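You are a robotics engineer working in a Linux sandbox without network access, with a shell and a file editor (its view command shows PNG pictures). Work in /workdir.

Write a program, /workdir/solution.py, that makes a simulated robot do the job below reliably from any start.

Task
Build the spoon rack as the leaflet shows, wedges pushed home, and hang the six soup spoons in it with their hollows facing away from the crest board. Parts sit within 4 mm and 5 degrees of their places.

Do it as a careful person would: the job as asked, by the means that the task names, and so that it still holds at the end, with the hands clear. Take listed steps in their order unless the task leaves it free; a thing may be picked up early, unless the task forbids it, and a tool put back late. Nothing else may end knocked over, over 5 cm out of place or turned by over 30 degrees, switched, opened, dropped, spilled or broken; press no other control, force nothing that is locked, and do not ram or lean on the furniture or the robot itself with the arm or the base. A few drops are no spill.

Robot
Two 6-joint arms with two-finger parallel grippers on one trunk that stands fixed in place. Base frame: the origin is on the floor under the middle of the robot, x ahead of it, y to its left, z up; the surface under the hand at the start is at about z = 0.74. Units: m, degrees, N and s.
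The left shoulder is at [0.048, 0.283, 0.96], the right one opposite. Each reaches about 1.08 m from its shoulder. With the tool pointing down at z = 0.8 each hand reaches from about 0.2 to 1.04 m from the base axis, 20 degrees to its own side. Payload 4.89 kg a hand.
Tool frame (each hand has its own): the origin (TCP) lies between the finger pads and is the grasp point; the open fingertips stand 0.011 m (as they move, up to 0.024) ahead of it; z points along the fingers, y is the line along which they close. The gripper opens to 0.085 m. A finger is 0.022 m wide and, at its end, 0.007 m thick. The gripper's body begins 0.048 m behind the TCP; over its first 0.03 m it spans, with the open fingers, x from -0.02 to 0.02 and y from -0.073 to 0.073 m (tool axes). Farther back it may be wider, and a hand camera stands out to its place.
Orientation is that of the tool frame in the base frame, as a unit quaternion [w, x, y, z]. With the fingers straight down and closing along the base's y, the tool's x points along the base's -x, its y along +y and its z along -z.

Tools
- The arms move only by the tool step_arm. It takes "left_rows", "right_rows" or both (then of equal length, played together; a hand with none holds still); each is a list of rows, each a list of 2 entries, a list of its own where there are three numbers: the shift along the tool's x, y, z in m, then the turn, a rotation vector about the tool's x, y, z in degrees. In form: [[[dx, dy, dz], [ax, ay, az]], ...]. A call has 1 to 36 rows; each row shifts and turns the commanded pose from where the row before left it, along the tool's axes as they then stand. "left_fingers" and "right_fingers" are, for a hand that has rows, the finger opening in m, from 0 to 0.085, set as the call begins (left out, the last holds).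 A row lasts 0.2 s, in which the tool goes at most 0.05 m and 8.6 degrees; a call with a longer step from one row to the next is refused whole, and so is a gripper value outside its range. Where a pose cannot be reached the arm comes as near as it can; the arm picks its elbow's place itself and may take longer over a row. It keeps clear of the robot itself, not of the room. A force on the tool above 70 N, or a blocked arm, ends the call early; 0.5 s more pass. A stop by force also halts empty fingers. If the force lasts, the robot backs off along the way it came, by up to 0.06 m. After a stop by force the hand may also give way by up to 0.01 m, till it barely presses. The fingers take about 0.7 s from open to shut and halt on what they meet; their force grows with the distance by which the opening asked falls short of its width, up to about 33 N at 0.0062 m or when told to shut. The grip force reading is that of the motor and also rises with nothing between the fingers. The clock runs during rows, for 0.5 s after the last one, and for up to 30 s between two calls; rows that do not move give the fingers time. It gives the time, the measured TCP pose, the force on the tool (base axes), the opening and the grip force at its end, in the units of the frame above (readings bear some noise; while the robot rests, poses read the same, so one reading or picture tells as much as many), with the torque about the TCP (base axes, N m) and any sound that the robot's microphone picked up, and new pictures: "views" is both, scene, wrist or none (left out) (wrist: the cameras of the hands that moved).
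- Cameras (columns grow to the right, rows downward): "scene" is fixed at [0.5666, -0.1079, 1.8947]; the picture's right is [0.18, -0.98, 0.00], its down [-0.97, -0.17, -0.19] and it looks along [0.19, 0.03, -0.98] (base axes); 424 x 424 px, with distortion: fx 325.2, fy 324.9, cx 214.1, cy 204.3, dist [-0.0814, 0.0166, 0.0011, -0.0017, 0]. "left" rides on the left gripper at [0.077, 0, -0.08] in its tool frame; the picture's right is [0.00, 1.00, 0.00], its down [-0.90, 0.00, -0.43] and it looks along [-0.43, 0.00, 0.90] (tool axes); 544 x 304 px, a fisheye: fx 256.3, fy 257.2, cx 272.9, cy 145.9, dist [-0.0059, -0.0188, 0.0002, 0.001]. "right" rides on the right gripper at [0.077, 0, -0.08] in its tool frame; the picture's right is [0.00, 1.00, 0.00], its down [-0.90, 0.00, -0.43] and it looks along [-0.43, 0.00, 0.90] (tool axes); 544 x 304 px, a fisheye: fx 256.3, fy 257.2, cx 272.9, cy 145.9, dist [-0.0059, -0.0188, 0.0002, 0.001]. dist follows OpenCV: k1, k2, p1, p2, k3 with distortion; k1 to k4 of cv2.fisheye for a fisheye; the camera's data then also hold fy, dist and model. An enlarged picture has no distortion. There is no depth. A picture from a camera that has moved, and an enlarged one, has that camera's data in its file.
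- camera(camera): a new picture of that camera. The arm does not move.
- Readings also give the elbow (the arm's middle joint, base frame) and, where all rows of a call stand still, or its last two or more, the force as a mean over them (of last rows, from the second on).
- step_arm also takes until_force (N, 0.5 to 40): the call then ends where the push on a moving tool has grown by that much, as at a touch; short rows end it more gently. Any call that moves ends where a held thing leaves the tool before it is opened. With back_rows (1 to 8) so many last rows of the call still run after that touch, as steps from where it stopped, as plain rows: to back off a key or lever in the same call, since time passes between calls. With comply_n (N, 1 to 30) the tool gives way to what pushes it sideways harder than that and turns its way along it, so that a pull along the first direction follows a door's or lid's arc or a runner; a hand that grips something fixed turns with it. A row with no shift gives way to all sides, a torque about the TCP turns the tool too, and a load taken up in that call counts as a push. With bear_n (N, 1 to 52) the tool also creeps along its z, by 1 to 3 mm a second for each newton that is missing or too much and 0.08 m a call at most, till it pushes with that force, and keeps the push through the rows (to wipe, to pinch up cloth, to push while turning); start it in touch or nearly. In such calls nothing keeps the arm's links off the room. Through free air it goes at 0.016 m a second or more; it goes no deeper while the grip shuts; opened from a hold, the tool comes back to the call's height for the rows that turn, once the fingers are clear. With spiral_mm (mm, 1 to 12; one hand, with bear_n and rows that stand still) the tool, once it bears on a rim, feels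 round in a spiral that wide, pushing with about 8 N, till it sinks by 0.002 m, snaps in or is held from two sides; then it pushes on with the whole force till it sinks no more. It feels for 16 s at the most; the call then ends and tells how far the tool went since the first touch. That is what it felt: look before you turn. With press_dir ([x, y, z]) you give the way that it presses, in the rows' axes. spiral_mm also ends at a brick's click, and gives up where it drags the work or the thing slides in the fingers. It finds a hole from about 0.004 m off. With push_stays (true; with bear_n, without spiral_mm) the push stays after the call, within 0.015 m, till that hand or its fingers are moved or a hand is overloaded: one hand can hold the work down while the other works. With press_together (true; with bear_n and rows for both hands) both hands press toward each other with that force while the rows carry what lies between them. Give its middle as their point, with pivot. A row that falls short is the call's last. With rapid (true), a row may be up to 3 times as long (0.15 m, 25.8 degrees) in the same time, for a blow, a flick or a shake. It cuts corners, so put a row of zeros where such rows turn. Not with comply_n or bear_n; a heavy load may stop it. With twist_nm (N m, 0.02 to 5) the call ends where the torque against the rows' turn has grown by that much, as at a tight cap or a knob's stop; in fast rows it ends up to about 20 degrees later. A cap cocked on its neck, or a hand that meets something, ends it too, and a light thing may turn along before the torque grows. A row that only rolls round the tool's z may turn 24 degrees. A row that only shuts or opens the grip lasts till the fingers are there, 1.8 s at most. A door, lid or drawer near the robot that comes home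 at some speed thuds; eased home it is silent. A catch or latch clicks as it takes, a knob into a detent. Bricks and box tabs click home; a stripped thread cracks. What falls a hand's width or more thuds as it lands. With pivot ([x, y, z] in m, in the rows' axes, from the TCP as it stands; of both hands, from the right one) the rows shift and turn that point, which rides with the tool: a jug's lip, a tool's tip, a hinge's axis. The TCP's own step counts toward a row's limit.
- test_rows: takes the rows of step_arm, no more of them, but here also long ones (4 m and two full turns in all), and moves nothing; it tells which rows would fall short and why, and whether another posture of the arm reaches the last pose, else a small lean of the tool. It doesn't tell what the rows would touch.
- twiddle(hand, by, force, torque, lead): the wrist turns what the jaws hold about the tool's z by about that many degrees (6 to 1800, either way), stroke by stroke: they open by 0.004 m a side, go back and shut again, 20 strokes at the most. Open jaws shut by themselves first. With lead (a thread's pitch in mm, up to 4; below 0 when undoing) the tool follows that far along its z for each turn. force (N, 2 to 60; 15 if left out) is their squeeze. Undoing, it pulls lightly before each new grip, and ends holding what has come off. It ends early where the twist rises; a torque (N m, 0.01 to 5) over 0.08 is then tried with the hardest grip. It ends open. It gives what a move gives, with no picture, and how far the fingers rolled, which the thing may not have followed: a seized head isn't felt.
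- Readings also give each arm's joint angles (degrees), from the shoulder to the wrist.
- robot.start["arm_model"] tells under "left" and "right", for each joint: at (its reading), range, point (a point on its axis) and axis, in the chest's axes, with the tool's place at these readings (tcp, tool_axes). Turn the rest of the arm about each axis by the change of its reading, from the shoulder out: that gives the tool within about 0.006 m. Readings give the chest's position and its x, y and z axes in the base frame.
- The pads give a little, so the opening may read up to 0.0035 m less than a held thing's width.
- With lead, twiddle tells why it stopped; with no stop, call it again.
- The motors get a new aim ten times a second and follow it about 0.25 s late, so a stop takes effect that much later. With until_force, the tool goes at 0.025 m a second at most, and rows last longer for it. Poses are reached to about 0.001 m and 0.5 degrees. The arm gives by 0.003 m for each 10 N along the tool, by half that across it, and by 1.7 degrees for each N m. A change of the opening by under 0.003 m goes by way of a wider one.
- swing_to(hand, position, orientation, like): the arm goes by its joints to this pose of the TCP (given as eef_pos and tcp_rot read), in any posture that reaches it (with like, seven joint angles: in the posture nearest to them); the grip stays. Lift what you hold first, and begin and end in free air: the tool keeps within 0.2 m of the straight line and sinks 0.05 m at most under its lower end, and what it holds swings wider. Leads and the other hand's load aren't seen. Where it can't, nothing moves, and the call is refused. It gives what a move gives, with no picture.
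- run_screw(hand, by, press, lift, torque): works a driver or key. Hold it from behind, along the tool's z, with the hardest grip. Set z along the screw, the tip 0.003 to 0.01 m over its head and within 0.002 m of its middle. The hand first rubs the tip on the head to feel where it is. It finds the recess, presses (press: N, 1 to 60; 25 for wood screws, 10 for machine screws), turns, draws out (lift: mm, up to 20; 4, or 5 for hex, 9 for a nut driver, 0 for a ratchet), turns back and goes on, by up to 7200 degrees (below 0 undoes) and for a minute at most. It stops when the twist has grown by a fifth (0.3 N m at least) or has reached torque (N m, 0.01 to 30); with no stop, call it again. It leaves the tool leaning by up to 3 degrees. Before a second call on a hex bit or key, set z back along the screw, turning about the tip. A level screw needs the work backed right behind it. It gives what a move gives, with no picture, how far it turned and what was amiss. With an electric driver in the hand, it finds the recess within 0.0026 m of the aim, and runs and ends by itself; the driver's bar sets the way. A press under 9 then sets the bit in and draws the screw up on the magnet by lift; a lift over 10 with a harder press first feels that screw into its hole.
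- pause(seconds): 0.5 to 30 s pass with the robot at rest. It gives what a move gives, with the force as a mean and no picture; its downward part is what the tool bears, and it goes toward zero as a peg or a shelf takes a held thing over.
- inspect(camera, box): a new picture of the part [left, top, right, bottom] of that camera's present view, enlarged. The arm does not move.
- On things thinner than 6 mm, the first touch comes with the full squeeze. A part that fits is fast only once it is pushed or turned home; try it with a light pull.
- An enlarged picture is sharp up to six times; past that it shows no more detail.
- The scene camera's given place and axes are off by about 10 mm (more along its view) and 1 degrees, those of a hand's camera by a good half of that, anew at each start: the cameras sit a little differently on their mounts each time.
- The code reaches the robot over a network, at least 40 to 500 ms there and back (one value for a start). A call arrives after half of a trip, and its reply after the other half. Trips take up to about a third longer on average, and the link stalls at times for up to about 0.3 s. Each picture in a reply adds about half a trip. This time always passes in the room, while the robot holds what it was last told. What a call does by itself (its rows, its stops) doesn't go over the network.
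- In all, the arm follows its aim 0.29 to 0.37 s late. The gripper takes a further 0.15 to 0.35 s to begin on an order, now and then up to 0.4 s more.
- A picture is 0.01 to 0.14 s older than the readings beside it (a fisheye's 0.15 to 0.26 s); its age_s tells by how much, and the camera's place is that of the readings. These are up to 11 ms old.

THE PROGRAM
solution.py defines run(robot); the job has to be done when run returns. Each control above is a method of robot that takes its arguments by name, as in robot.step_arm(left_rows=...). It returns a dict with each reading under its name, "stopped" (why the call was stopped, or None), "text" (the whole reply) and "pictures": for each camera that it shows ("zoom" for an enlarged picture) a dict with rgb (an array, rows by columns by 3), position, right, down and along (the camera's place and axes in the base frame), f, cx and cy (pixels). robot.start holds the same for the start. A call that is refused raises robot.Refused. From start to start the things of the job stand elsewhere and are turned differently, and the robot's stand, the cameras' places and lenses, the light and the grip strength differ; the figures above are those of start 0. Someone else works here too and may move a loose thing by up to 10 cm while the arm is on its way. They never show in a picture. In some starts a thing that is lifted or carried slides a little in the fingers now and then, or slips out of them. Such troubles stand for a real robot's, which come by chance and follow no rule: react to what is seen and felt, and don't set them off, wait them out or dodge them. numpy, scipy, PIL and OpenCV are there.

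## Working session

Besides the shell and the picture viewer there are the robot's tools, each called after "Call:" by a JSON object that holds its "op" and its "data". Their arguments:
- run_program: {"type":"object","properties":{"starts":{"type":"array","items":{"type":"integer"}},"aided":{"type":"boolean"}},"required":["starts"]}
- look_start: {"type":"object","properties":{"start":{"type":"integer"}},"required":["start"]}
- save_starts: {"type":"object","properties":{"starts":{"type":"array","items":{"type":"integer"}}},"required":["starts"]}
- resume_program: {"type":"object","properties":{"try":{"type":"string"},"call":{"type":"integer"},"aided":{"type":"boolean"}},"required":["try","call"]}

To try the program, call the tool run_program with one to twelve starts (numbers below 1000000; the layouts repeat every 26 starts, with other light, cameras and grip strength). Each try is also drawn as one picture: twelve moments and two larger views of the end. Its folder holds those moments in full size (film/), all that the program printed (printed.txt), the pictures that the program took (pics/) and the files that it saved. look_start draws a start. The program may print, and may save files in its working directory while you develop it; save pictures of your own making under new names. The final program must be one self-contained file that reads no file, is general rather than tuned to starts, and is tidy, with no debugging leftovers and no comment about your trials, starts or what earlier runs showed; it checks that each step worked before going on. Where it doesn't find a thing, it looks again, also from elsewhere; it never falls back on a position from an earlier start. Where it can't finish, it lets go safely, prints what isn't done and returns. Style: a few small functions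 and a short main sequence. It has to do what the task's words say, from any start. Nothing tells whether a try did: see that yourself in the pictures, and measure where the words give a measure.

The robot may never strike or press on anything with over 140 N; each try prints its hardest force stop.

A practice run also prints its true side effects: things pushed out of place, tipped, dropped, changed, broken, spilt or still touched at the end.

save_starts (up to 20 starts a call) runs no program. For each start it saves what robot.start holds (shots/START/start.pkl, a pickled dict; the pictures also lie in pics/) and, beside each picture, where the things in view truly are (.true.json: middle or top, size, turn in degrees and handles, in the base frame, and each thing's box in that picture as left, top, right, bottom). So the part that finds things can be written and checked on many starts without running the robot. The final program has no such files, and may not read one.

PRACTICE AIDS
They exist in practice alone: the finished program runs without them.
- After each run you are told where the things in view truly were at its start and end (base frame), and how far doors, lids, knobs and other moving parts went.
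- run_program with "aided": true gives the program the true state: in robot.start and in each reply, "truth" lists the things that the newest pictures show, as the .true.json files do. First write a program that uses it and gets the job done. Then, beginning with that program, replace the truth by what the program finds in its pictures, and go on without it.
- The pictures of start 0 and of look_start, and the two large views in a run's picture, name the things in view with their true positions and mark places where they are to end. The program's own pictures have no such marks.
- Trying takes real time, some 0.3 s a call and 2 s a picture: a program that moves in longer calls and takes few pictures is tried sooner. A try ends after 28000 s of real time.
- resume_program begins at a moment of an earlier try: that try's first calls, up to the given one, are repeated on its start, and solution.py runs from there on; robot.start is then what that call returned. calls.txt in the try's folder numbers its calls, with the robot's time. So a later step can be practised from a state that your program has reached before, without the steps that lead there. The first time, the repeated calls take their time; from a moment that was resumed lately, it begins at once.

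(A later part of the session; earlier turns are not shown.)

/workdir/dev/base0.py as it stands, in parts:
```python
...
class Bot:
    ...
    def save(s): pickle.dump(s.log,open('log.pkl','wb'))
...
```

Call:
{"op": "run_program", "data": {"starts": [4]}}

```text
start 4: the program ran to its end; ended at 81 s after 64 calls; force stops 0; side effects: none; picture: runs/007_start4/film.png
truly, at the start (base frame, m): rack foot middle [0.837, -0.022, 0.751], turned -92.0 degrees; rack side middle [0.798, 0.181, 0.852], turned -95.0 degrees; rack side middle [0.805, 0.261, 0.852], turned -95.0 degrees; rack shelf middle [0.625, -0.018, 0.76], turned -89.0 degrees; wedge middle [0.685, 0.162, 0.746], turned -169.0 degrees; wedge middle [0.66, 0.403, 0.746], turned -166.0 degrees; rack shelf middle [0.7, -0.016, 0.76], turned -89.0 degrees; wedge middle [0.661, 0.25, 0.746], turned 20.0 degrees; wedge middle [0.913, 0.452, 0.746], turned 40.0 degrees; crest board middle [0.81, 0.341, 0.791], turned -5.0 degrees; short cherry soup spoon middle [0.89, -0.296, 0.76], turned 0.0 degrees; short cherry soup spoon middle [0.936, -0.5, 0.756], turned -80.0 degrees; short cherry soup spoon middle [0.848, -0.471, 0.76], turned -67.0 degrees; long ash soup spoon middle [0.702, -0.253, 0.76], turned -8.0 degrees; long ash soup spoon middle [0.713, -0.337, 0.76], turned 0.0 degrees; long ash soup spoon middle [0.728, -0.473, 0.75], turned 120.0 degrees
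truly, at the end (base frame, m): rack foot middle [0.837, -0.022, 0.751], turned -92.0 degrees; rack side middle [0.795, 0.181, 0.852], turned -95.0 degrees; rack side middle [0.805, 0.261, 0.852], turned -95.0 degrees; rack shelf middle [0.625, -0.018, 0.76], turned -89.0 degrees; wedge middle [0.685, 0.162, 0.746], turned -169.0 degrees; wedge middle [0.66, 0.403, 0.746], turned -166.0 degrees; rack shelf middle [0.7, -0.016, 0.76], turned -89.0 degrees; wedge middle [0.661, 0.25, 0.746], turned 20.0 degrees; wedge middle [0.913, 0.452, 0.746], turned 40.0 degrees; crest board middle [0.81, 0.341, 0.791], turned -5.0 degrees; short cherry soup spoon middle [0.89, -0.296, 0.76], turned 0.0 degrees; short cherry soup spoon middle [0.936, -0.5, 0.756], turned -80.0 degrees; short cherry soup spoon middle [0.848, -0.471, 0.76], turned -67.0 degrees; long ash soup spoon middle [0.702, -0.253, 0.76], turned -8.0 degrees; long ash soup spoon middle [0.713, -0.337, 0.76], turned 0.0 degrees; long ash soup spoon middle [0.728, -0.473, 0.75], turned 120.0 degrees
```

```bash
cd /workdir; R=$(ls -d runs/*_start4 | tail -1); tail -22 $R/log.txt | cut -c1-220; cat > tmp/lg.py <<'E'
import sys,pickle,numpy as np,cv2
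from PIL import Image
# lg.py log cols size idx...
L=pickle.load(open(sys.argv[1],'rb')); cols=int(sys.argv[2]); S=int(sys.argv[3]); idx=[int(a) for a in sys.argv[4:]] or range(len(L))
ims=[]
for i in idx:
    im=L[i]['rgb']; im=cv2.resize(im,(S,int(S*im.shape[0]/im.shape[1])),interpolation=cv2.INTER_AREA if S<im.shape[1] else cv2.INTER_CUBIC); cv2.putText(im,f"{i} {L[i].get('tag','')}",(3,14),0,0.5,(255,255,0),1); ims.append(im)
rows=[]
for k in range(0,len(ims),cols):
    h=max(i.shape[0] for i in ims[k:k+cols]); r=np.zeros((h,S*cols,3),np.uint8)
    for j,i in enumerate(ims[k:k+cols]): r[:i.shape[0],j*S:j*S+S]=i
    rows.append(r)
Image.fromarray(np.vstack(rows)).save('/workdir/tmp/a.png')
E
python3 tmp/lg.py $R/log.pkl 4 390 10 11 13 14 17 19 21 22 23 24 26 18
```

```text
right go 9 t 7.7 at [801.3 -60.4 929.8] err [ 1.3 -0.4 -0.2] [ 0.06 -0.1  -0.1 ]  F [0.7, 0.0, 0.0] w 0.0854 0.1 
right go 15 t 13.5 at [800.7 -49.6 949.6] err [ 0.7  0.4 -0.4] [ 0.04 -0.11 -0.03]  F [0.3, -0.2, 0.6] w 0.0854 0.1 
right go 11 t 18.6 at [801.2 -19.6 929.9] err [ 1.2  0.4 -0.1] [-0.16  0.17 -0.17]  F [-0.6, -0.2, 0.2] w 0.0854 0.0 
right go 18 t 25.0 at [681.2 -29.4 930.1] err [1.2 0.6 0.1] [ 0.    0.   -0.11]  F [0.4, -0.4, -0.7] w 0.0854 0.0 
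right go 7 t 29.3 at [ 718.8 -299.5  880.8] err [-1.2  0.5  0.8] [ 0.23  0.11 -0.11]  F [0.5, 0.0, -0.2] w 0.0854 0.1 
right go 2 t 32.2 at [ 758.9 -300.9  860.6] err [-1.1 -0.9  0.6] [ 0.    0.23 -0.11]  F [0.0, -0.2, -0.1] w 0.0854 0.0 
right go 4 t 35.5 at [ 896.9 -298.8  850.3] err [-3.1  1.2  0.3] [ 0.    0.34 -0.11]  F [0.1, -0.3, 0.6] w 0.0854 0.1 
right go 14 t 41.2 at [801.  -80.4 880.8] err [ 1.  -0.4  0.8] [-0.06 -0.08 -0.4 ]  F [-0.1, 0.5, -0.3] w 0.0854 0.0 
left go 4 t 44.5 at [ 600.5  204.9 1080.5] err [0.5 4.9 0.5] [-0.11  0.   -0.11]  F [0.7, -0.2, 0.0] w 0.0855 0.0 
left go 5 t 46.4 at [ 781.   182.1 1022.1] err [ 1.  -0.9  2.1] [0.17 0.16 0.14]  F [-0.2, 0.3, -0.3] w 0.0504 0.2 
left go 4 t 48.5 at [801.5 179.4 900. ] err [ 1.5 -1.6  0. ] [0.05 0.06 0.12]  F [0.9, 0.3, -1.0] w 0.0504 0.0 
left go 1 t 51.1 at [801.4 179.6 900. ] err [ 1.4 -1.4  0. ] [0.27 0.05 0.16]  F [0.1, 0.9, 0.2] w 0.0102 31.1 
left go 4 t 52.8 at [800.  181.3 939.5] err [ 0.   0.3 -0.5] [0.16 0.05 0.14]  F [-0.1, 0.3, -1.4] w 0.0102 31.0 
right go 3 t 55.3 at [800.8  -1.4 859.2] err [ 0.8 -1.4 -0.8] [-0.02 -0.03 -0.11]  F [-0.7, -0.9, 1.1] w 0.0854 0.0 
right go 3 t 58.5 at [801.5  -0.4 958.7] err [ 1.5 -0.4 -1.3] [ 0.02  0.   -0.18]  F [0.0, 0.0, -0.9] w 0.0854 0.0 
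left go 5 t 63.0 at [800.1 180.5 900.3] err [ 0.1 -0.5  5.3] [ 0.06 -0.06  0.01] stopped in row 5 (left hand): the force on the tool changed by as much as was asked; the commanded pose now lies on the row's line, as far 
left go 1 t 65.6 at [799.6 180.4 900.4] err [-0.4 -0.6  0.1] [ 0.08 -0.06 -0.11]  F [-0.5, 0.6, -0.2] w 0.0508 0.0 
left go 4 t 67.3 at [ 759.3  182.3 1050.4] err [-0.7 -0.7  0.4] [ 0.08 -0.06 -0.11]  F [0.7, -0.5, -0.3] w 0.0508 0.0 
right go 2 t 68.6 at [801.1  20.1 917.8] err [ 1.1  0.1 -2.2] [-0.02 -0.03 -0.11]  F [-0.1, 0.2, -0.1] w 0.0854 0.0 
left go 12 t 73.5 at [ 779.7  548.9 1047.2] err [-0.3 -1.1 -2.8] [-0.    0.16 -0.32]  F [-0.3, 0.4, 0.5] w 0.0855 0.1 
left go 5 t 75.4 at [809.5 551.2 899.7] err [-0.5  1.2 -0.3] [-0.03  0.19  0.08]  F [-0.3, -0.2, 0.0] w 0.0855 0.0 
left go 4 t 79.0 at [720.2 460.5 847.3] err [ 0.2  0.5 -2.7] [0.16 0.1  0.21]  F [0.2, -0.4, 0.5] w 0.0855 0.0 
```

View /workdir/tmp/a.png

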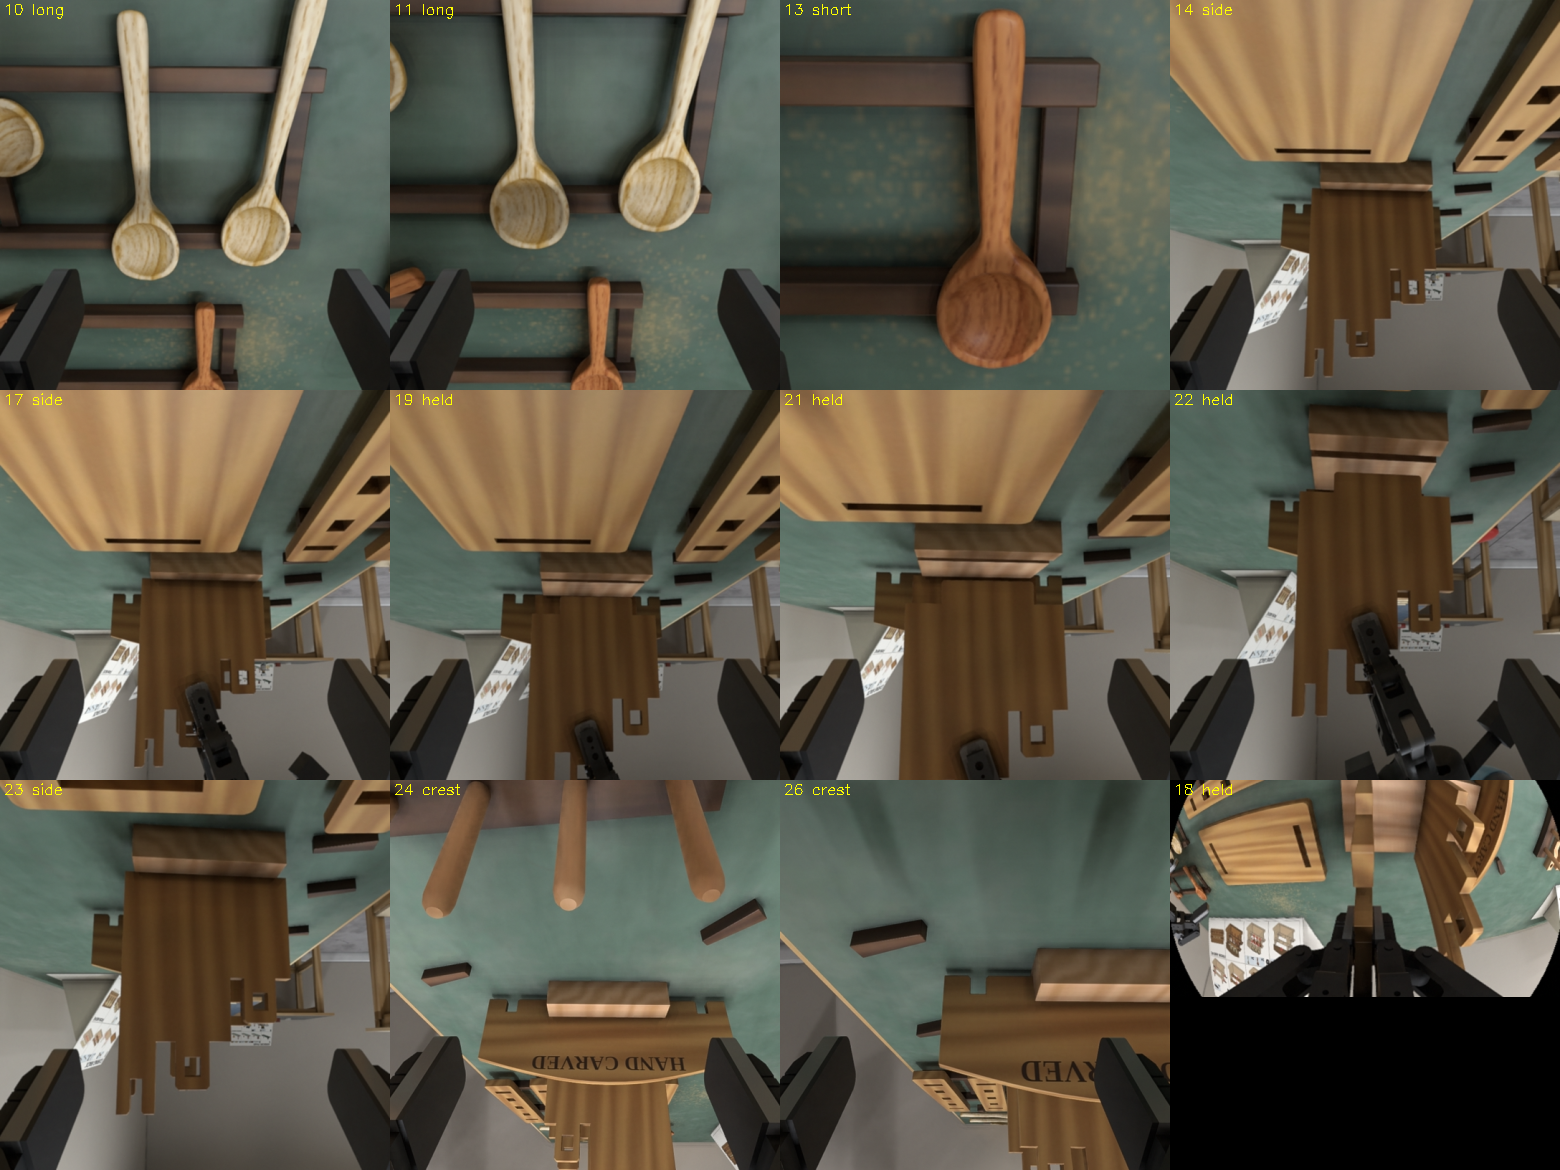

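```bash
cd /workdir; cat > dev/vis0.py <<'E'
import numpy as np, cv2, pickle
from scipy.spatial.transform import Rotation as Rot
from scipy import ndimage
from PIL import Image
np.set_printoptions(precision=3,suppress=True,linewidth=170)
def ortho(R):
    u,_,v=np.linalg.svd(R); return u@v
class Cam:
    def __init__(s,p,cal=np.zeros(9),src='cam'):
        s.p=p; R=ortho(np.array([p['right'],p['down'],p['along']]).T); t=np.array(p['position'],float)
        if src=='tool':
            Rt,pt=p['tool']; a=np.radians(25.5)
            R=Rt@np.array([[0,1,0],[-np.cos(a),0,-np.sin(a)],[-np.sin(a),0,np.cos(a)]]).T; t=pt+Rt@[0.077,0,-0.08]
        if src=='mix':
            Rt,pt=p['tool']; a=np.radians(25.5)
            Rt=R@np.array([[0,1,0],[-np.cos(a),0,-np.sin(a)],[-np.sin(a),0,np.cos(a)]]); t=pt+Rt@[0.077,0,-0.08]
        s.R=R@Rot.from_rotvec(cal[3:6]).as_matrix(); s.t=t+R@cal[:3]; s.k=1+cal[6]; s.asp=1+cal[7]
    def px(s,P):
        p=s.p; q=(P-s.t)@s.R; x,y=q[...,0]/q[...,2],q[...,1]/q[...,2]
        if p.get('model')=='fisheye':
            r=np.hypot(x,y)+1e-12; th=np.arctan(r); k=p['dist']; g=th*(1+k[0]*th**2+k[1]*th**4+k[2]*th**6+k[3]*th**8)/r; x,y=x*g,y*g
        elif p.get('model')=='radial':
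            k=p['dist']; r2=x*x+y*y; g=1+k[0]*r2+k[1]*r2*r2
            x,y=x*g+2*k[2]*x*y+k[3]*(r2+2*x*x),y*g+k[2]*(r2+2*y*y)+2*k[3]*x*y
        return np.stack([p['f']*s.k*x+p['cx'],p.get('fy',p['f'])*s.k*s.asp*y+p['cy']],-1)
def rect(cam,o,ex,ey,xr,yr,res=0.00025):
    X,Y=np.meshgrid(np.arange(xr[0],xr[1],res),np.arange(yr[1],yr[0],-res))
    uv=cam.px(np.array(o)+X[...,None]*ex+Y[...,None]*ey).astype(np.float32)
    return cv2.remap(cam.p['rgb'],uv[...,0],uv[...,1],cv2.INTER_CUBIC)
def grid(im,xr,yr,res=0.00025,step=0.01):
    im=im.copy()
    for x in np.arange(np.ceil(xr[0]/step),xr[1]/step):
        u=int(round((x*step-xr[0])/res)); im[::4,min(u,im.shape[1]-1)]=(0,255,255); cv2.putText(im,'%d'%round(x*step*1000),(u+1,10),0,0.33,(255,255,0),1)
    for y in np.arange(np.ceil(yr[0]/step),yr[1]/step):
        v=int(round((yr[1]-y*step)/res)); im[min(v,im.shape[0]-1),::4]=(0,255,255); cv2.putText(im,'%d'%round(y*step*1000),(1,v-1),0,0.33,(255,255,0),1)
    return im
def edges_at(cam,P,D,rng=4):
    uv=cam.px(P); t=cam.px(P+D*0.0005)-uv; t/=np.linalg.norm(t,axis=1,keepdims=True); n=t[:,::-1]*[1,-1]
    o=np.arange(-rng-1,rng+1.01,0.5)
    im=cam.p['rgb'].astype(np.float32)
    pr=0
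    for k in(-1,0,1):
        q=(uv[:,None]+o[None,:,None]*n[:,None]+k*t[:,None]).astype(np.float32)
        pr=pr+cv2.remap(im,q[...,0],q[...,1],cv2.INTER_LINEAR)/3
    g=np.linalg.norm(pr[:,2:]-pr[:,:-2],axis=2); oo=o[1:-1]
    i=np.clip(np.argmax(g*np.exp(-.5*(oo/rng)**2),1),1,len(oo)-2); a=np.arange(len(P))
    l,c,r=g[a,i-1],g[a,i],g[a,i+1]
    off=oo[i]+0.5*np.clip(0.5*(l-r)/np.minimum(l-2*c+r,-1e-6),-1,1)
    H,W=im.shape[:2]
    ok=(uv[:,0]>rng)&(uv[:,0]<W-rng)&(uv[:,1]>rng)&(uv[:,1]<H-rng)&(c>6)
    return uv+off[:,None]*n,n,ok
def box(cx,cy,w,h,n=8,trim=0.12):
    P=[];D=[]
    nx=n if np.isscalar(n) else n[0]; ny=n if np.isscalar(n) else n[1]
    for s in(-1,1):
        for u in np.linspace(-.5+trim,.5-trim,nx): P.append([cx+u*w,cy+s*h/2,0]);D.append([1,0,0])
        for u in np.linspace(-.5+trim,.5-trim,ny): P.append([cx+s*w/2,cy+u*h,0]);D.append([0,1,0])
    return np.array(P),np.array(D,float)
E
cat > tmp/cal.py <<'E'
import sys; sys.path.insert(0,'dev')
from vis0 import *
from scipy.optimize import least_squares
L=pickle.load(open('runs/007_start4/log.pkl','rb'))
def model(x):
    d=x[21:]
    foot=[box(0,0,d[0],d[1],(30,20),.06),box(-d[2],d[13],d[3],d[4],(2,14)),box(d[2],d[13],d[3],d[4],(2,14))]
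    sh=[box(0,0,d[5],d[6],(30,6),.06)]+[box(s*d[7],0,d[8],d[9],(2,5),.25) for s in(-1,1)]+[box(s*d[10],0,d[11],d[12],(4,3),.25) for s in(-1,0,1)]
    Ps=[];Ds=[]
    for parts,q in((foot,x[9:13]),(sh,x[13:17]),(sh,x[17:21])):
        R=Rot.from_euler('z',q[3]).as_matrix()
        Ps.append(np.vstack([p[0] for p in parts])@R.T+q[:3]); Ds.append(np.vstack([p[1] for p in parts])@R.T)
    return np.vstack(Ps),np.vstack(Ds)
for src in ['tool','mix','cam']:
  for views in [(0,2,4,6,8),(1,3,5,7,9,17,21)]:
    x=np.r_[np.zeros(9),.837,-.022,.762,np.radians(-92),.625,-.018,.766,np.radians(-89),.7,-.016,.766,np.radians(-89),.25,.148,.1,.0115,.08,.27,.044,.1,.012,.027,.055,.021,.015,0]
    if views[0]==1: x=xprev.copy()
    for it,rng in enumerate([10,10,8,6,4,3,2,2,2] if views[0]==0 else [4,3,2,2,2]):
        P,D=model(x); obs=[edges_at(Cam(L[i],x[:9],src),P,D,rng) for i in views]
        free=np.r_[0:6,9:21] if (it<3 and views[0]==0) else np.r_[0:8,9:len(x)]
        def res(y):
            z=x.copy(); z[free]=y; P,D=model(z)
            return np.concatenate([np.sum((Cam(L[i],z[:9],src).px(P)-o[0])*o[1],1)[o[2]] for i,o in zip(views,obs)]+[(z[[11,15,19]]-[.762,.766,.766])*(3e4 if it<3 and views[0]==0 else 10)])
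        s=least_squares(res,x[free],loss='cauchy',f_scale=rng/5,x_scale=1e-3); x[free]=s.x
    xprev=x
    print(src,views,'mad',np.median(abs(s.fun)),'\n cal',x[:3]*1000,np.degrees(x[3:6]),x[6:8],'\n',x[9:21]*np.tile([1000,1000,1000,57.3],3),'\n',x[21:]*1000)
    np.save(f'tmp/cal_{src}.npy',x)
E
python3 tmp/cal.py
```

```text
tool (0, 2, 4, 6, 8) mad 0.1067672014175366 
 cal [-3.689 -0.419 -3.403] [ 0.532  0.408 -0.169] [0.003 0.   ] 
 [837.539 -22.281 760.769 -91.949 624.812 -18.338 765.117 -88.586 699.895 -16.561 765.147 -88.628] 
 [250.887 148.749 100.356  10.015  80.643 270.265  44.2   100.32   10.861  26.582  55.191  19.726  13.449  -0.058]
tool (1, 3, 5, 7, 9, 17, 21) mad 0.14977364255267706 
 cal [-3.826 -0.909 -2.5  ] [ 0.509  0.352 -0.068] [ 0.001 -0.   ] 
 [837.364 -22.27  761.429 -92.083 624.932 -18.047 765.272 -88.743 699.965 -16.374 765.367 -88.72 ] 
 [250.163 148.055 100.127  10.446  80.757 270.341  43.916 100.248  11.33   27.102  55.144  20.18   13.997  -0.031]
mix (0, 2, 4, 6, 8) mad 0.10208990709341637 
 cal [-3.44  -0.935 -3.413] [ 0.44   0.374 -0.074] [0.005 0.   ] 
 [837.924 -22.203 760.741 -92.084 625.372 -17.957 764.435 -88.711 700.41  -16.268 764.652 -88.76 ] 
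 [250.418 148.585 100.196  10.002  80.502 270.056  44.176 100.225  10.807  26.56   55.119  19.701  13.421  -0.086]
mix (1, 3, 5, 7, 9, 17, 21) mad 0.13464959039641655 
 cal [-4.07  -1.031 -3.529] [ 0.469  0.403 -0.058] [0.005 0.   ] 
 [837.634 -22.195 761.618 -92.089 625.361 -17.968 765.247 -88.727 700.419 -16.273 765.372 -88.705] 
 [249.853 147.954  99.993  10.422  80.653 269.984  43.852 100.168  11.313  27.104  55.1    20.173  13.95   -0.048]
cam (0, 2, 4, 6, 8) mad 0.10846431358806372 
 cal [-3.214 -0.192 -3.828] [ 0.495  0.336 -0.035] [ 0.003 -0.   ] 
 [837.539 -22.45  761.468 -92.13  625.366 -18.099 765.349 -88.757 700.276 -16.481 765.478 -88.809] 
 [250.076 148.358 100.034  10.006  80.386 269.554  44.1   100.028  10.779  26.517  55.017  19.676  13.414  -0.081]
cam (1, 3, 5, 7, 9, 17, 21) mad 0.1540495007636748 
 cal [-4.146 -1.152 -4.407] [ 0.435  0.408 -0.035] [ 0.008 -0.   ] 
 [837.526 -22.398 761.024 -92.117 625.357 -18.19  764.594 -88.746 700.364 -16.467 764.76  -88.748] 
 [249.724 147.819  99.925  10.446  80.594 269.867  43.866 100.1    11.312  27.061  55.079  20.166  13.971  -0.021]
```

```bash
cd /workdir; sed -i "s/im=cam.p\['rgb'\].astype(np.float32)/im=(cam.p['rgb'].astype(np.float32)\/255)**2.2*400/" dev/vis0.py; sed -i "s/for src in \['tool','mix','cam'\]/for src in ['mix']/" tmp/cal.py; python3 tmp/cal.py; cat > tmp/r1.py <<'E'
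import sys; sys.path.insert(0,'dev')
from vis0 import *
L=pickle.load(open('runs/007_start4/log.pkl','rb')); cal=np.load('tmp/cal_mix.npy')[:9]
a=np.radians(-95); n=np.array([np.cos(a),np.sin(a),0]); ey=np.array([-np.sin(a),np.cos(a),0])
xr=(-.075,.075); yr=(-.005,.22); out=[]
for i,o in [(23,[.795,.181,.747]),(22,[.7965,.1827,.7865])]:
    im=rect(Cam(L[i],cal,'mix'),np.array(o)+n*.005,ey,np.array([0,0,1.]),xr,yr,0.0002)
    im=np.clip((im/255.)**0.7*300,0,255).astype(np.uint8)
    out.append(grid(im,xr,yr,0.0002))
Image.fromarray(np.hstack(out)).save('tmp/a.png')
E
python3 tmp/r1.py
```

```text
mix (0, 2, 4, 6, 8) mad 0.07694854504461535 
 cal [-3.475 -0.865 -2.601] [ 0.457  0.38  -0.063] [0.003 0.   ] 
 [837.901 -22.173 760.768 -92.094 625.383 -17.897 764.512 -88.712 700.449 -16.236 764.631 -88.76 ] 
 [249.536 147.827 100.111  11.106  81.404 269.379  43.473 100.118  11.894  27.606  55.045  20.729  14.446  -0.069]
mix (1, 3, 5, 7, 9, 17, 21) mad 0.12235719525689857 
 cal [-4.11  -1.132 -3.361] [ 0.454  0.411 -0.059] [0.005 0.   ] 
 [837.623 -22.18  761.583 -92.089 625.353 -17.957 765.22  -88.711 700.421 -16.276 765.288 -88.699] 
 [249.494 147.695  99.958  10.839  81.061 269.692  43.558 100.111  11.711  27.462  55.072  20.537  14.277  -0.056]
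```

View /workdir/tmp/a.png

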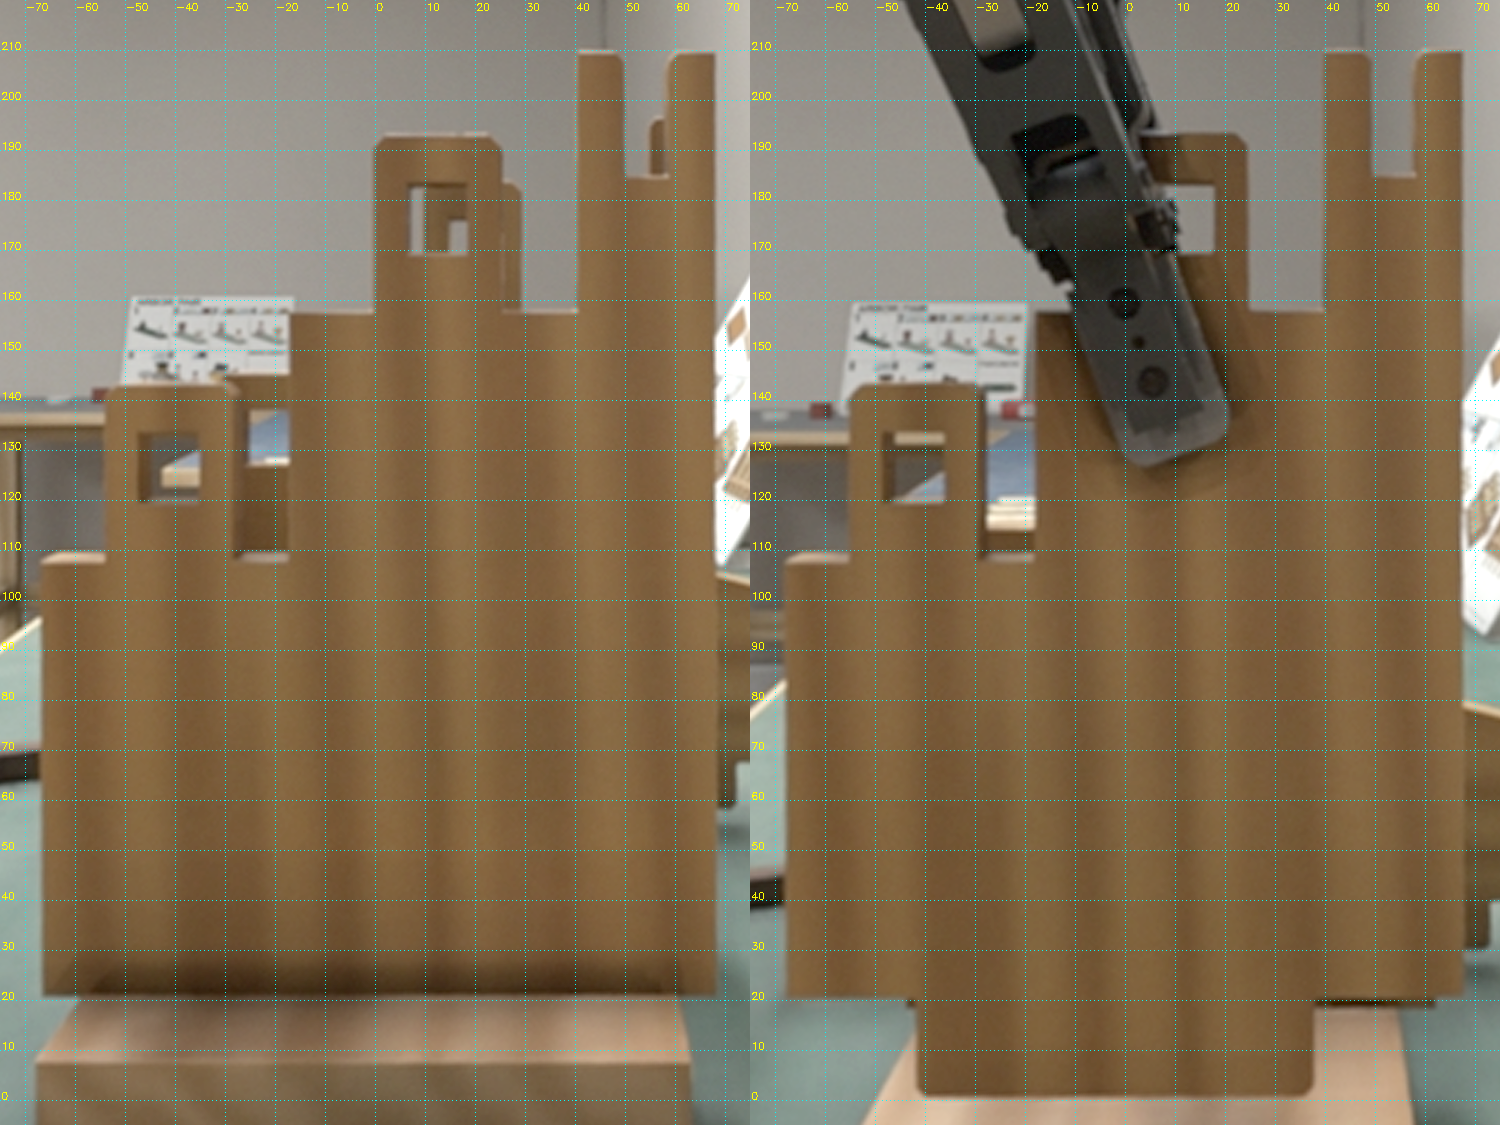

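```bash
cd /workdir; sed -i "s/\*\*2.2\*400/**1.4*300/" dev/vis0.py; python3 tmp/cal.py | tail -4; cat > tmp/r2.py <<'E'
import sys; sys.path.insert(0,'dev')
from vis0 import *
L=pickle.load(open('runs/007_start4/log.pkl','rb')); cal=np.load('tmp/cal_mix.npy')[:9]
Z=np.array([0,0,1.]); out=[]
def ax(a): a=np.radians(a); return np.array([np.cos(a),np.sin(a),0]),np.array([-np.sin(a),np.cos(a),0])
ex,ey=ax(-5); xr=(-.14,.14); yr=(-.005,.095)
for i in(24,):
    im=rect(Cam(L[i],np.zeros(9),'mix'),np.array([.81,.341,.747])+ey*.004,ex,Z,xr,yr,0.0002); out.append(grid(im,xr,yr,0.0002))
row=[]
ex,ey=ax(0); xr=(-.1,.1); yr=(-.03,.03)
im=rect(Cam(L[10],cal,'mix'),[.713,-.337,.763],ex,ey,xr,yr,0.0002); a=np.zeros((im.shape[0],1400,3),np.uint8); a[:,:im.shape[1]]=grid(im,xr,yr,0.0002); out.append(a[:,:out[0].shape[1]])
xr=(-.07,.07)
im=rect(Cam(L[13],cal,'mix'),[.89,-.296,.763],ex,ey,xr,yr,0.0002); a=np.zeros((im.shape[0],1400,3),np.uint8); a[:,:im.shape[1]]=grid(im,xr,yr,0.0002)
L2=pickle.load(open('runs/005_start4/log.pkl','rb'))
ex,ey=ax(20); xr=(-.035,.035); yr=(-.015,.015)
im=rect(Cam(L2[-1],np.zeros(9),'mix'),[.661,.25,.752],ex,ey,xr,yr,0.0001); a[:im.shape[0],700:700+im.shape[1]]=grid(np.clip(im*1.6,0,255).astype(np.uint8),xr,yr,0.0001,.005)[:a.shape[0],:700]
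out.append(a[:,:out[0].shape[1]])
w=min(o.shape[1] for o in out)
Image.fromarray(np.vstack([o[:,:w] for o in out])).save('tmp/a.png')
E
python3 tmp/r2.py
```

```text
mix (1, 3, 5, 7, 9, 17, 21) mad 0.12177991658721136 
 cal [-4.096 -1.05  -3.396] [ 0.467  0.408 -0.058] [0.005 0.   ] 
 [837.627 -22.186 761.618 -92.088 625.36  -17.969 765.265 -88.719 700.425 -16.279 765.337 -88.7  ] 
 [249.705 147.848  99.97   10.592  80.823 269.835  43.733 100.125  11.483  27.267  55.077  20.319  14.079  -0.052]
```

View /workdir/tmp/a.png

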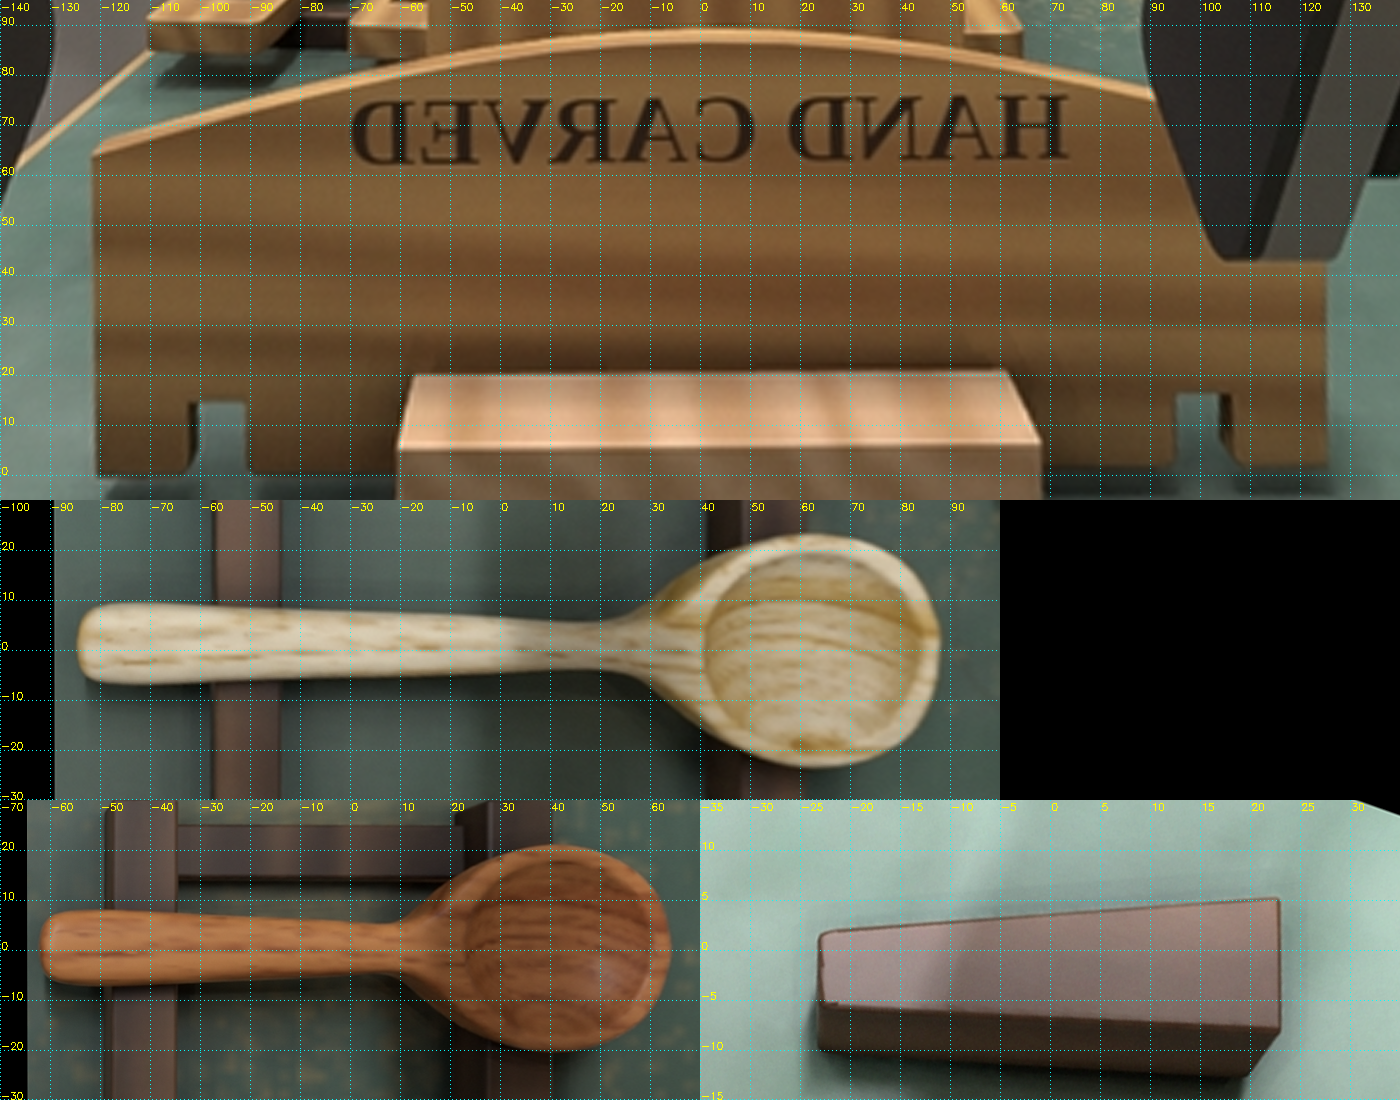

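```bash
cd /workdir
cat > tmp/r3.py <<'E'
import sys; sys.path.insert(0,'dev')
from vis0 import *
from scipy.spatial.transform import Rotation as Rot
out=[]
for s in [4,21,2,13,1,25]:
    d=pickle.load(open(f'shots/{s}/start.pkl','rb'))
    xr=(0,1.6);yr=(-1.0,1.0) if s!=1 else (-.4,1.6)
    if s==13: yr=(-1.5,.5)
    im=rect(Cam(d['pictures']['scene']),[0,0,.74],np.array([1.,0,0]),np.array([0,1.,0]),xr,yr,0.0031)
    out.append(grid(im,xr,yr,0.0031,0.2))
Image.fromarray(np.vstack([np.hstack(out[:3]),np.hstack(out[3:])])).save('tmp/a.png')
for s in range(0,26,3):
    d=pickle.load(open(f'shots/{s}/start.pkl','rb'))
    for h in('left','right'):
        q=d[h+'_tcp_rot'];R=Rot.from_quat([q[1],q[2],q[3],q[0]]).as_matrix();p=d['pictures'][h]
        print(s,h,R.T@(p['position']-np.array(d[h+'_eef_pos']))*1000,R.T@p['along'],p['f'],p['cx'],p['cy'],p['rgb'].shape,d['arm_model'][h]['point'][0],d['chest position'])
E
python3 tmp/r3.py
```

```text
0 left [ 76.2  -0.1 -79.5] [-0.43  -0.     0.903] 256.3 272.9 145.9 (304, 544, 3) [0.06, 0.42, 0.0] [-0.0001, -0.0001, 0.96]
0 right [ 76.6   0.6 -78.6] [-0.43   0.     0.903] 256.3 272.9 145.9 (304, 544, 3) [0.06, -0.42, 0.0] [-0.0001, -0.0001, 0.96]
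3 left [ 77.    0.7 -79.9] [-0.431  0.001  0.902] 256.3 272.9 145.9 (304, 544, 3) [0.06, 0.42, 0.0] [0.0001, 0.0001, 0.9601]
3 right [ 77.    0.  -78.8] [-0.431  0.002  0.902] 256.3 272.9 145.9 (304, 544, 3) [0.06, -0.42, 0.0] [0.0001, 0.0001, 0.9601]
6 left [ 76.3  -0.2 -79.7] [-0.429 -0.002  0.903] 256.3 272.9 145.9 (304, 544, 3) [0.06, 0.42, 0.0] [0.0001, -0.0, 0.9602]
6 right [ 76.8   0.1 -78.8] [-0.429 -0.002  0.903] 256.3 272.9 145.9 (304, 544, 3) [0.06, -0.42, 0.0] [0.0001, -0.0, 0.9602]
9 left [ 77.4   0.7 -80. ] [-0.43  -0.001  0.903] 256.3 272.9 145.9 (304, 544, 3) [0.06, 0.42, 0.0] [0.0001, -0.0002, 0.96]
9 right [ 77.2   0.1 -79. ] [-0.43  -0.001  0.903] 256.3 272.9 145.9 (304, 544, 3) [0.06, -0.42, 0.0] [0.0001, -0.0002, 0.96]
12 left [ 76.2  -0.8 -80. ] [-0.43   0.001  0.903] 256.3 272.9 145.9 (304, 544, 3) [0.06, 0.42, 0.0] [-0.0002, -0.0001, 0.96]
12 right [ 76.5   0.1 -78.8] [-0.43   0.001  0.903] 256.3 272.9 145.9 (304, 544, 3) [0.06, -0.42, 0.0] [-0.0002, -0.0001, 0.96]
15 left [ 76.8  -0.8 -79.6] [-0.43  -0.001  0.903] 256.3 272.9 145.9 (304, 544, 3) [0.06, 0.42, 0.0] [-0.0001, -0.0002, 0.9601]
15 right [ 76.6   0.1 -78.7] [-0.43   0.     0.903] 256.3 272.9 145.9 (304, 544, 3) [0.06, -0.42, 0.0] [-0.0001, -0.0002, 0.9601]
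18 left [ 76.3   1.1 -79.4] [-0.431  0.     0.902] 256.3 272.9 145.9 (304, 544, 3) [0.06, 0.42, 0.0] [0.0, 0.0, 0.9602]
18 right [ 77.1   0.3 -78.5] [-0.431  0.     0.902] 256.3 272.9 145.9 (304, 544, 3) [0.06, -0.42, 0.0] [0.0, 0.0, 0.9602]
21 left [ 77.    0.7 -79.7] [-0.431 -0.001  0.902] 256.3 272.9 145.9 (304, 544, 3) [0.06, 0.42, 0.0] [0.0, -0.0001, 0.9601]
21 right [ 77.3   0.  -79. ] [-0.431 -0.001  0.902] 256.3 272.9 145.9 (304, 544, 3) [0.06, -0.42, 0.0] [0.0, -0.0001, 0.9601]
24 left [ 77.2   0.6 -79.9] [-0.432 -0.     0.902] 256.3 272.9 145.9 (304, 544, 3) [0.06, 0.42, 0.0] [-0.0001, -0.0, 0.96]
24 right [ 77.3    -0.058 -78.9  ] [-0.432  0.001  0.902] 256.3 272.9 145.9 (304, 544, 3) [0.06, -0.42, 0.0] [-0.0001, -0.0, 0.96]
```

View /workdir/tmp/a.png

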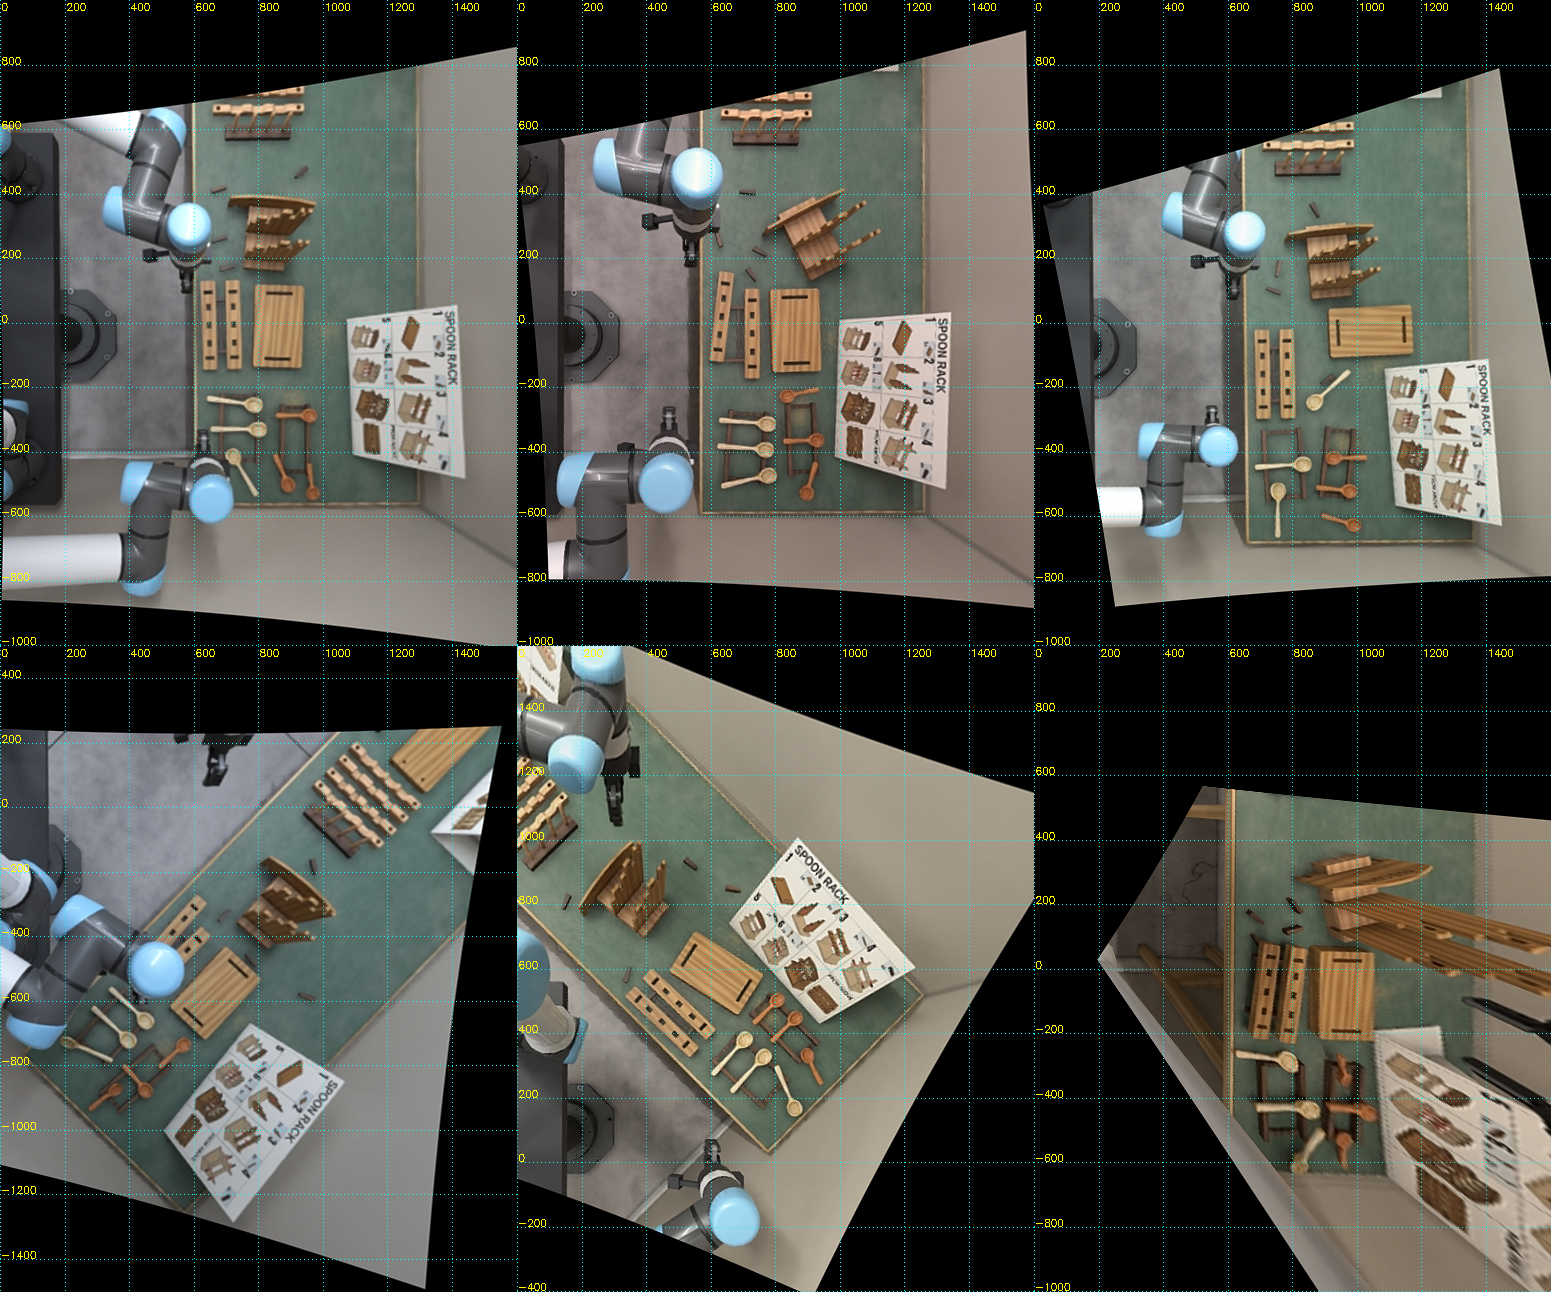

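```bash
cd /workdir
cat > dev/truth.py <<'E'
import json,pickle
def truth(s):
    T={}
    for c in ['scene','left','right']:
        for t in json.load(open(f'/workdir/shots/{s}/pics/000_{c}.true.json'))['things']: T[(t['name'],tuple(t['centre']))]=t
    return [T[k] for k in sorted(T)]
def start(s): return pickle.load(open(f'/workdir/shots/{s}/start.pkl','rb'))
E
cat > tmp/col.py <<'E'
import sys; sys.path.insert(0,'dev')
from vis0 import *
from truth import *
rows={}; bs=[]
for s in range(26):
    d=start(s)
    for c in('scene','left','right'):
        p=d['pictures'][c]; im=cv2.GaussianBlur(p['rgb'].astype(np.float32),(0,0),0.6)+4; l=np.log(im)
        f=np.stack([l[...,0]-l[...,1],l[...,2]-l[...,1],l[...,1]],-1)
        m=(f[...,2]>3.6)&(f[...,1]<0.03)&(f[...,0]+f[...,1]<-0.15)&(f[...,0]<-0.08)
        b=np.median(f[m],0); bs.append(np.r_[b,m.mean()])
        cam=Cam(p)
        if c=='scene': 
            continue
        for t in truth(s):
            a=np.radians(t['yaw']); e=np.array([np.cos(a),np.sin(a),0]); n=np.array([-e[1],e[0],0]); P=np.array(t['centre'])
            if 'spoon' in t['name']: P=P+e*(t['size'][0]/2-0.02)
            if 'shelf' in t['name']: P=P+e*0.028
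            uv=cam.px(P[None])[0]
            if not(110<uv[0]<434 and 10<uv[1]<190): continue
            u,v=uv.round().astype(int); w=f[v-3:v+4,u-3:u+4].reshape(-1,3)
            rows.setdefault(t['name'],[]).append((w[np.argsort(w[:,0])[-6]] if t['name']=='wedge' else np.median(w,0))-b)
bs=np.array(bs); print('bench',np.percentile(bs,[0,10,50,90,100],axis=0).T)
for k,v in rows.items(): print(k,len(v),'\n',np.percentile(v,[0,10,50,90,100],axis=0).T)
E
python3 tmp/col.py
```

```text
bench [[-0.222 -0.191 -0.148 -0.114 -0.105]
 [-0.206 -0.167 -0.107 -0.043 -0.021]
 [ 4.411  4.567  4.722  4.909  5.164]
 [ 0.042  0.141  0.218  0.297  0.435]]
rack shelf 56 
 [[ 0.359  0.382  0.401  0.439  0.476]
 [-0.375 -0.36  -0.327 -0.25  -0.203]
 [-0.264  0.053  0.207  0.388  0.46 ]]
wedge 62 
 [[ 0.133  0.293  0.349  0.388  0.445]
 [-0.282 -0.114 -0.026  0.023  0.049]
 [-1.288 -0.849 -0.351 -0.194  0.226]]
long ash soup spoon 33 
 [[ 0.138  0.258  0.278  0.293  0.322]
 [-0.252 -0.194 -0.14  -0.106  0.015]
 [ 0.318  0.39   0.54   0.619  0.677]]
crest board 2 
 [[ 0.409  0.418  0.453  0.488  0.497]
 [-0.377 -0.364 -0.315 -0.265 -0.253]
 [-0.707 -0.634 -0.343 -0.051  0.022]]
rack side 2 
 [[ 0.48   0.485  0.504  0.523  0.528]
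 [-0.433 -0.429 -0.413 -0.398 -0.394]
 [-0.502 -0.478 -0.384 -0.289 -0.266]]
short cherry soup spoon 4 
 [[ 0.599  0.602  0.613  0.639  0.647]
 [-0.435 -0.42  -0.377 -0.35  -0.342]
 [-0.046 -0.03   0.029  0.052  0.053]]
rack foot 1 
 [[ 0.417  0.417  0.417  0.417  0.417]
 [-0.356 -0.356 -0.356 -0.356 -0.356]
 [ 0.171  0.171  0.171  0.171  0.171]]
```

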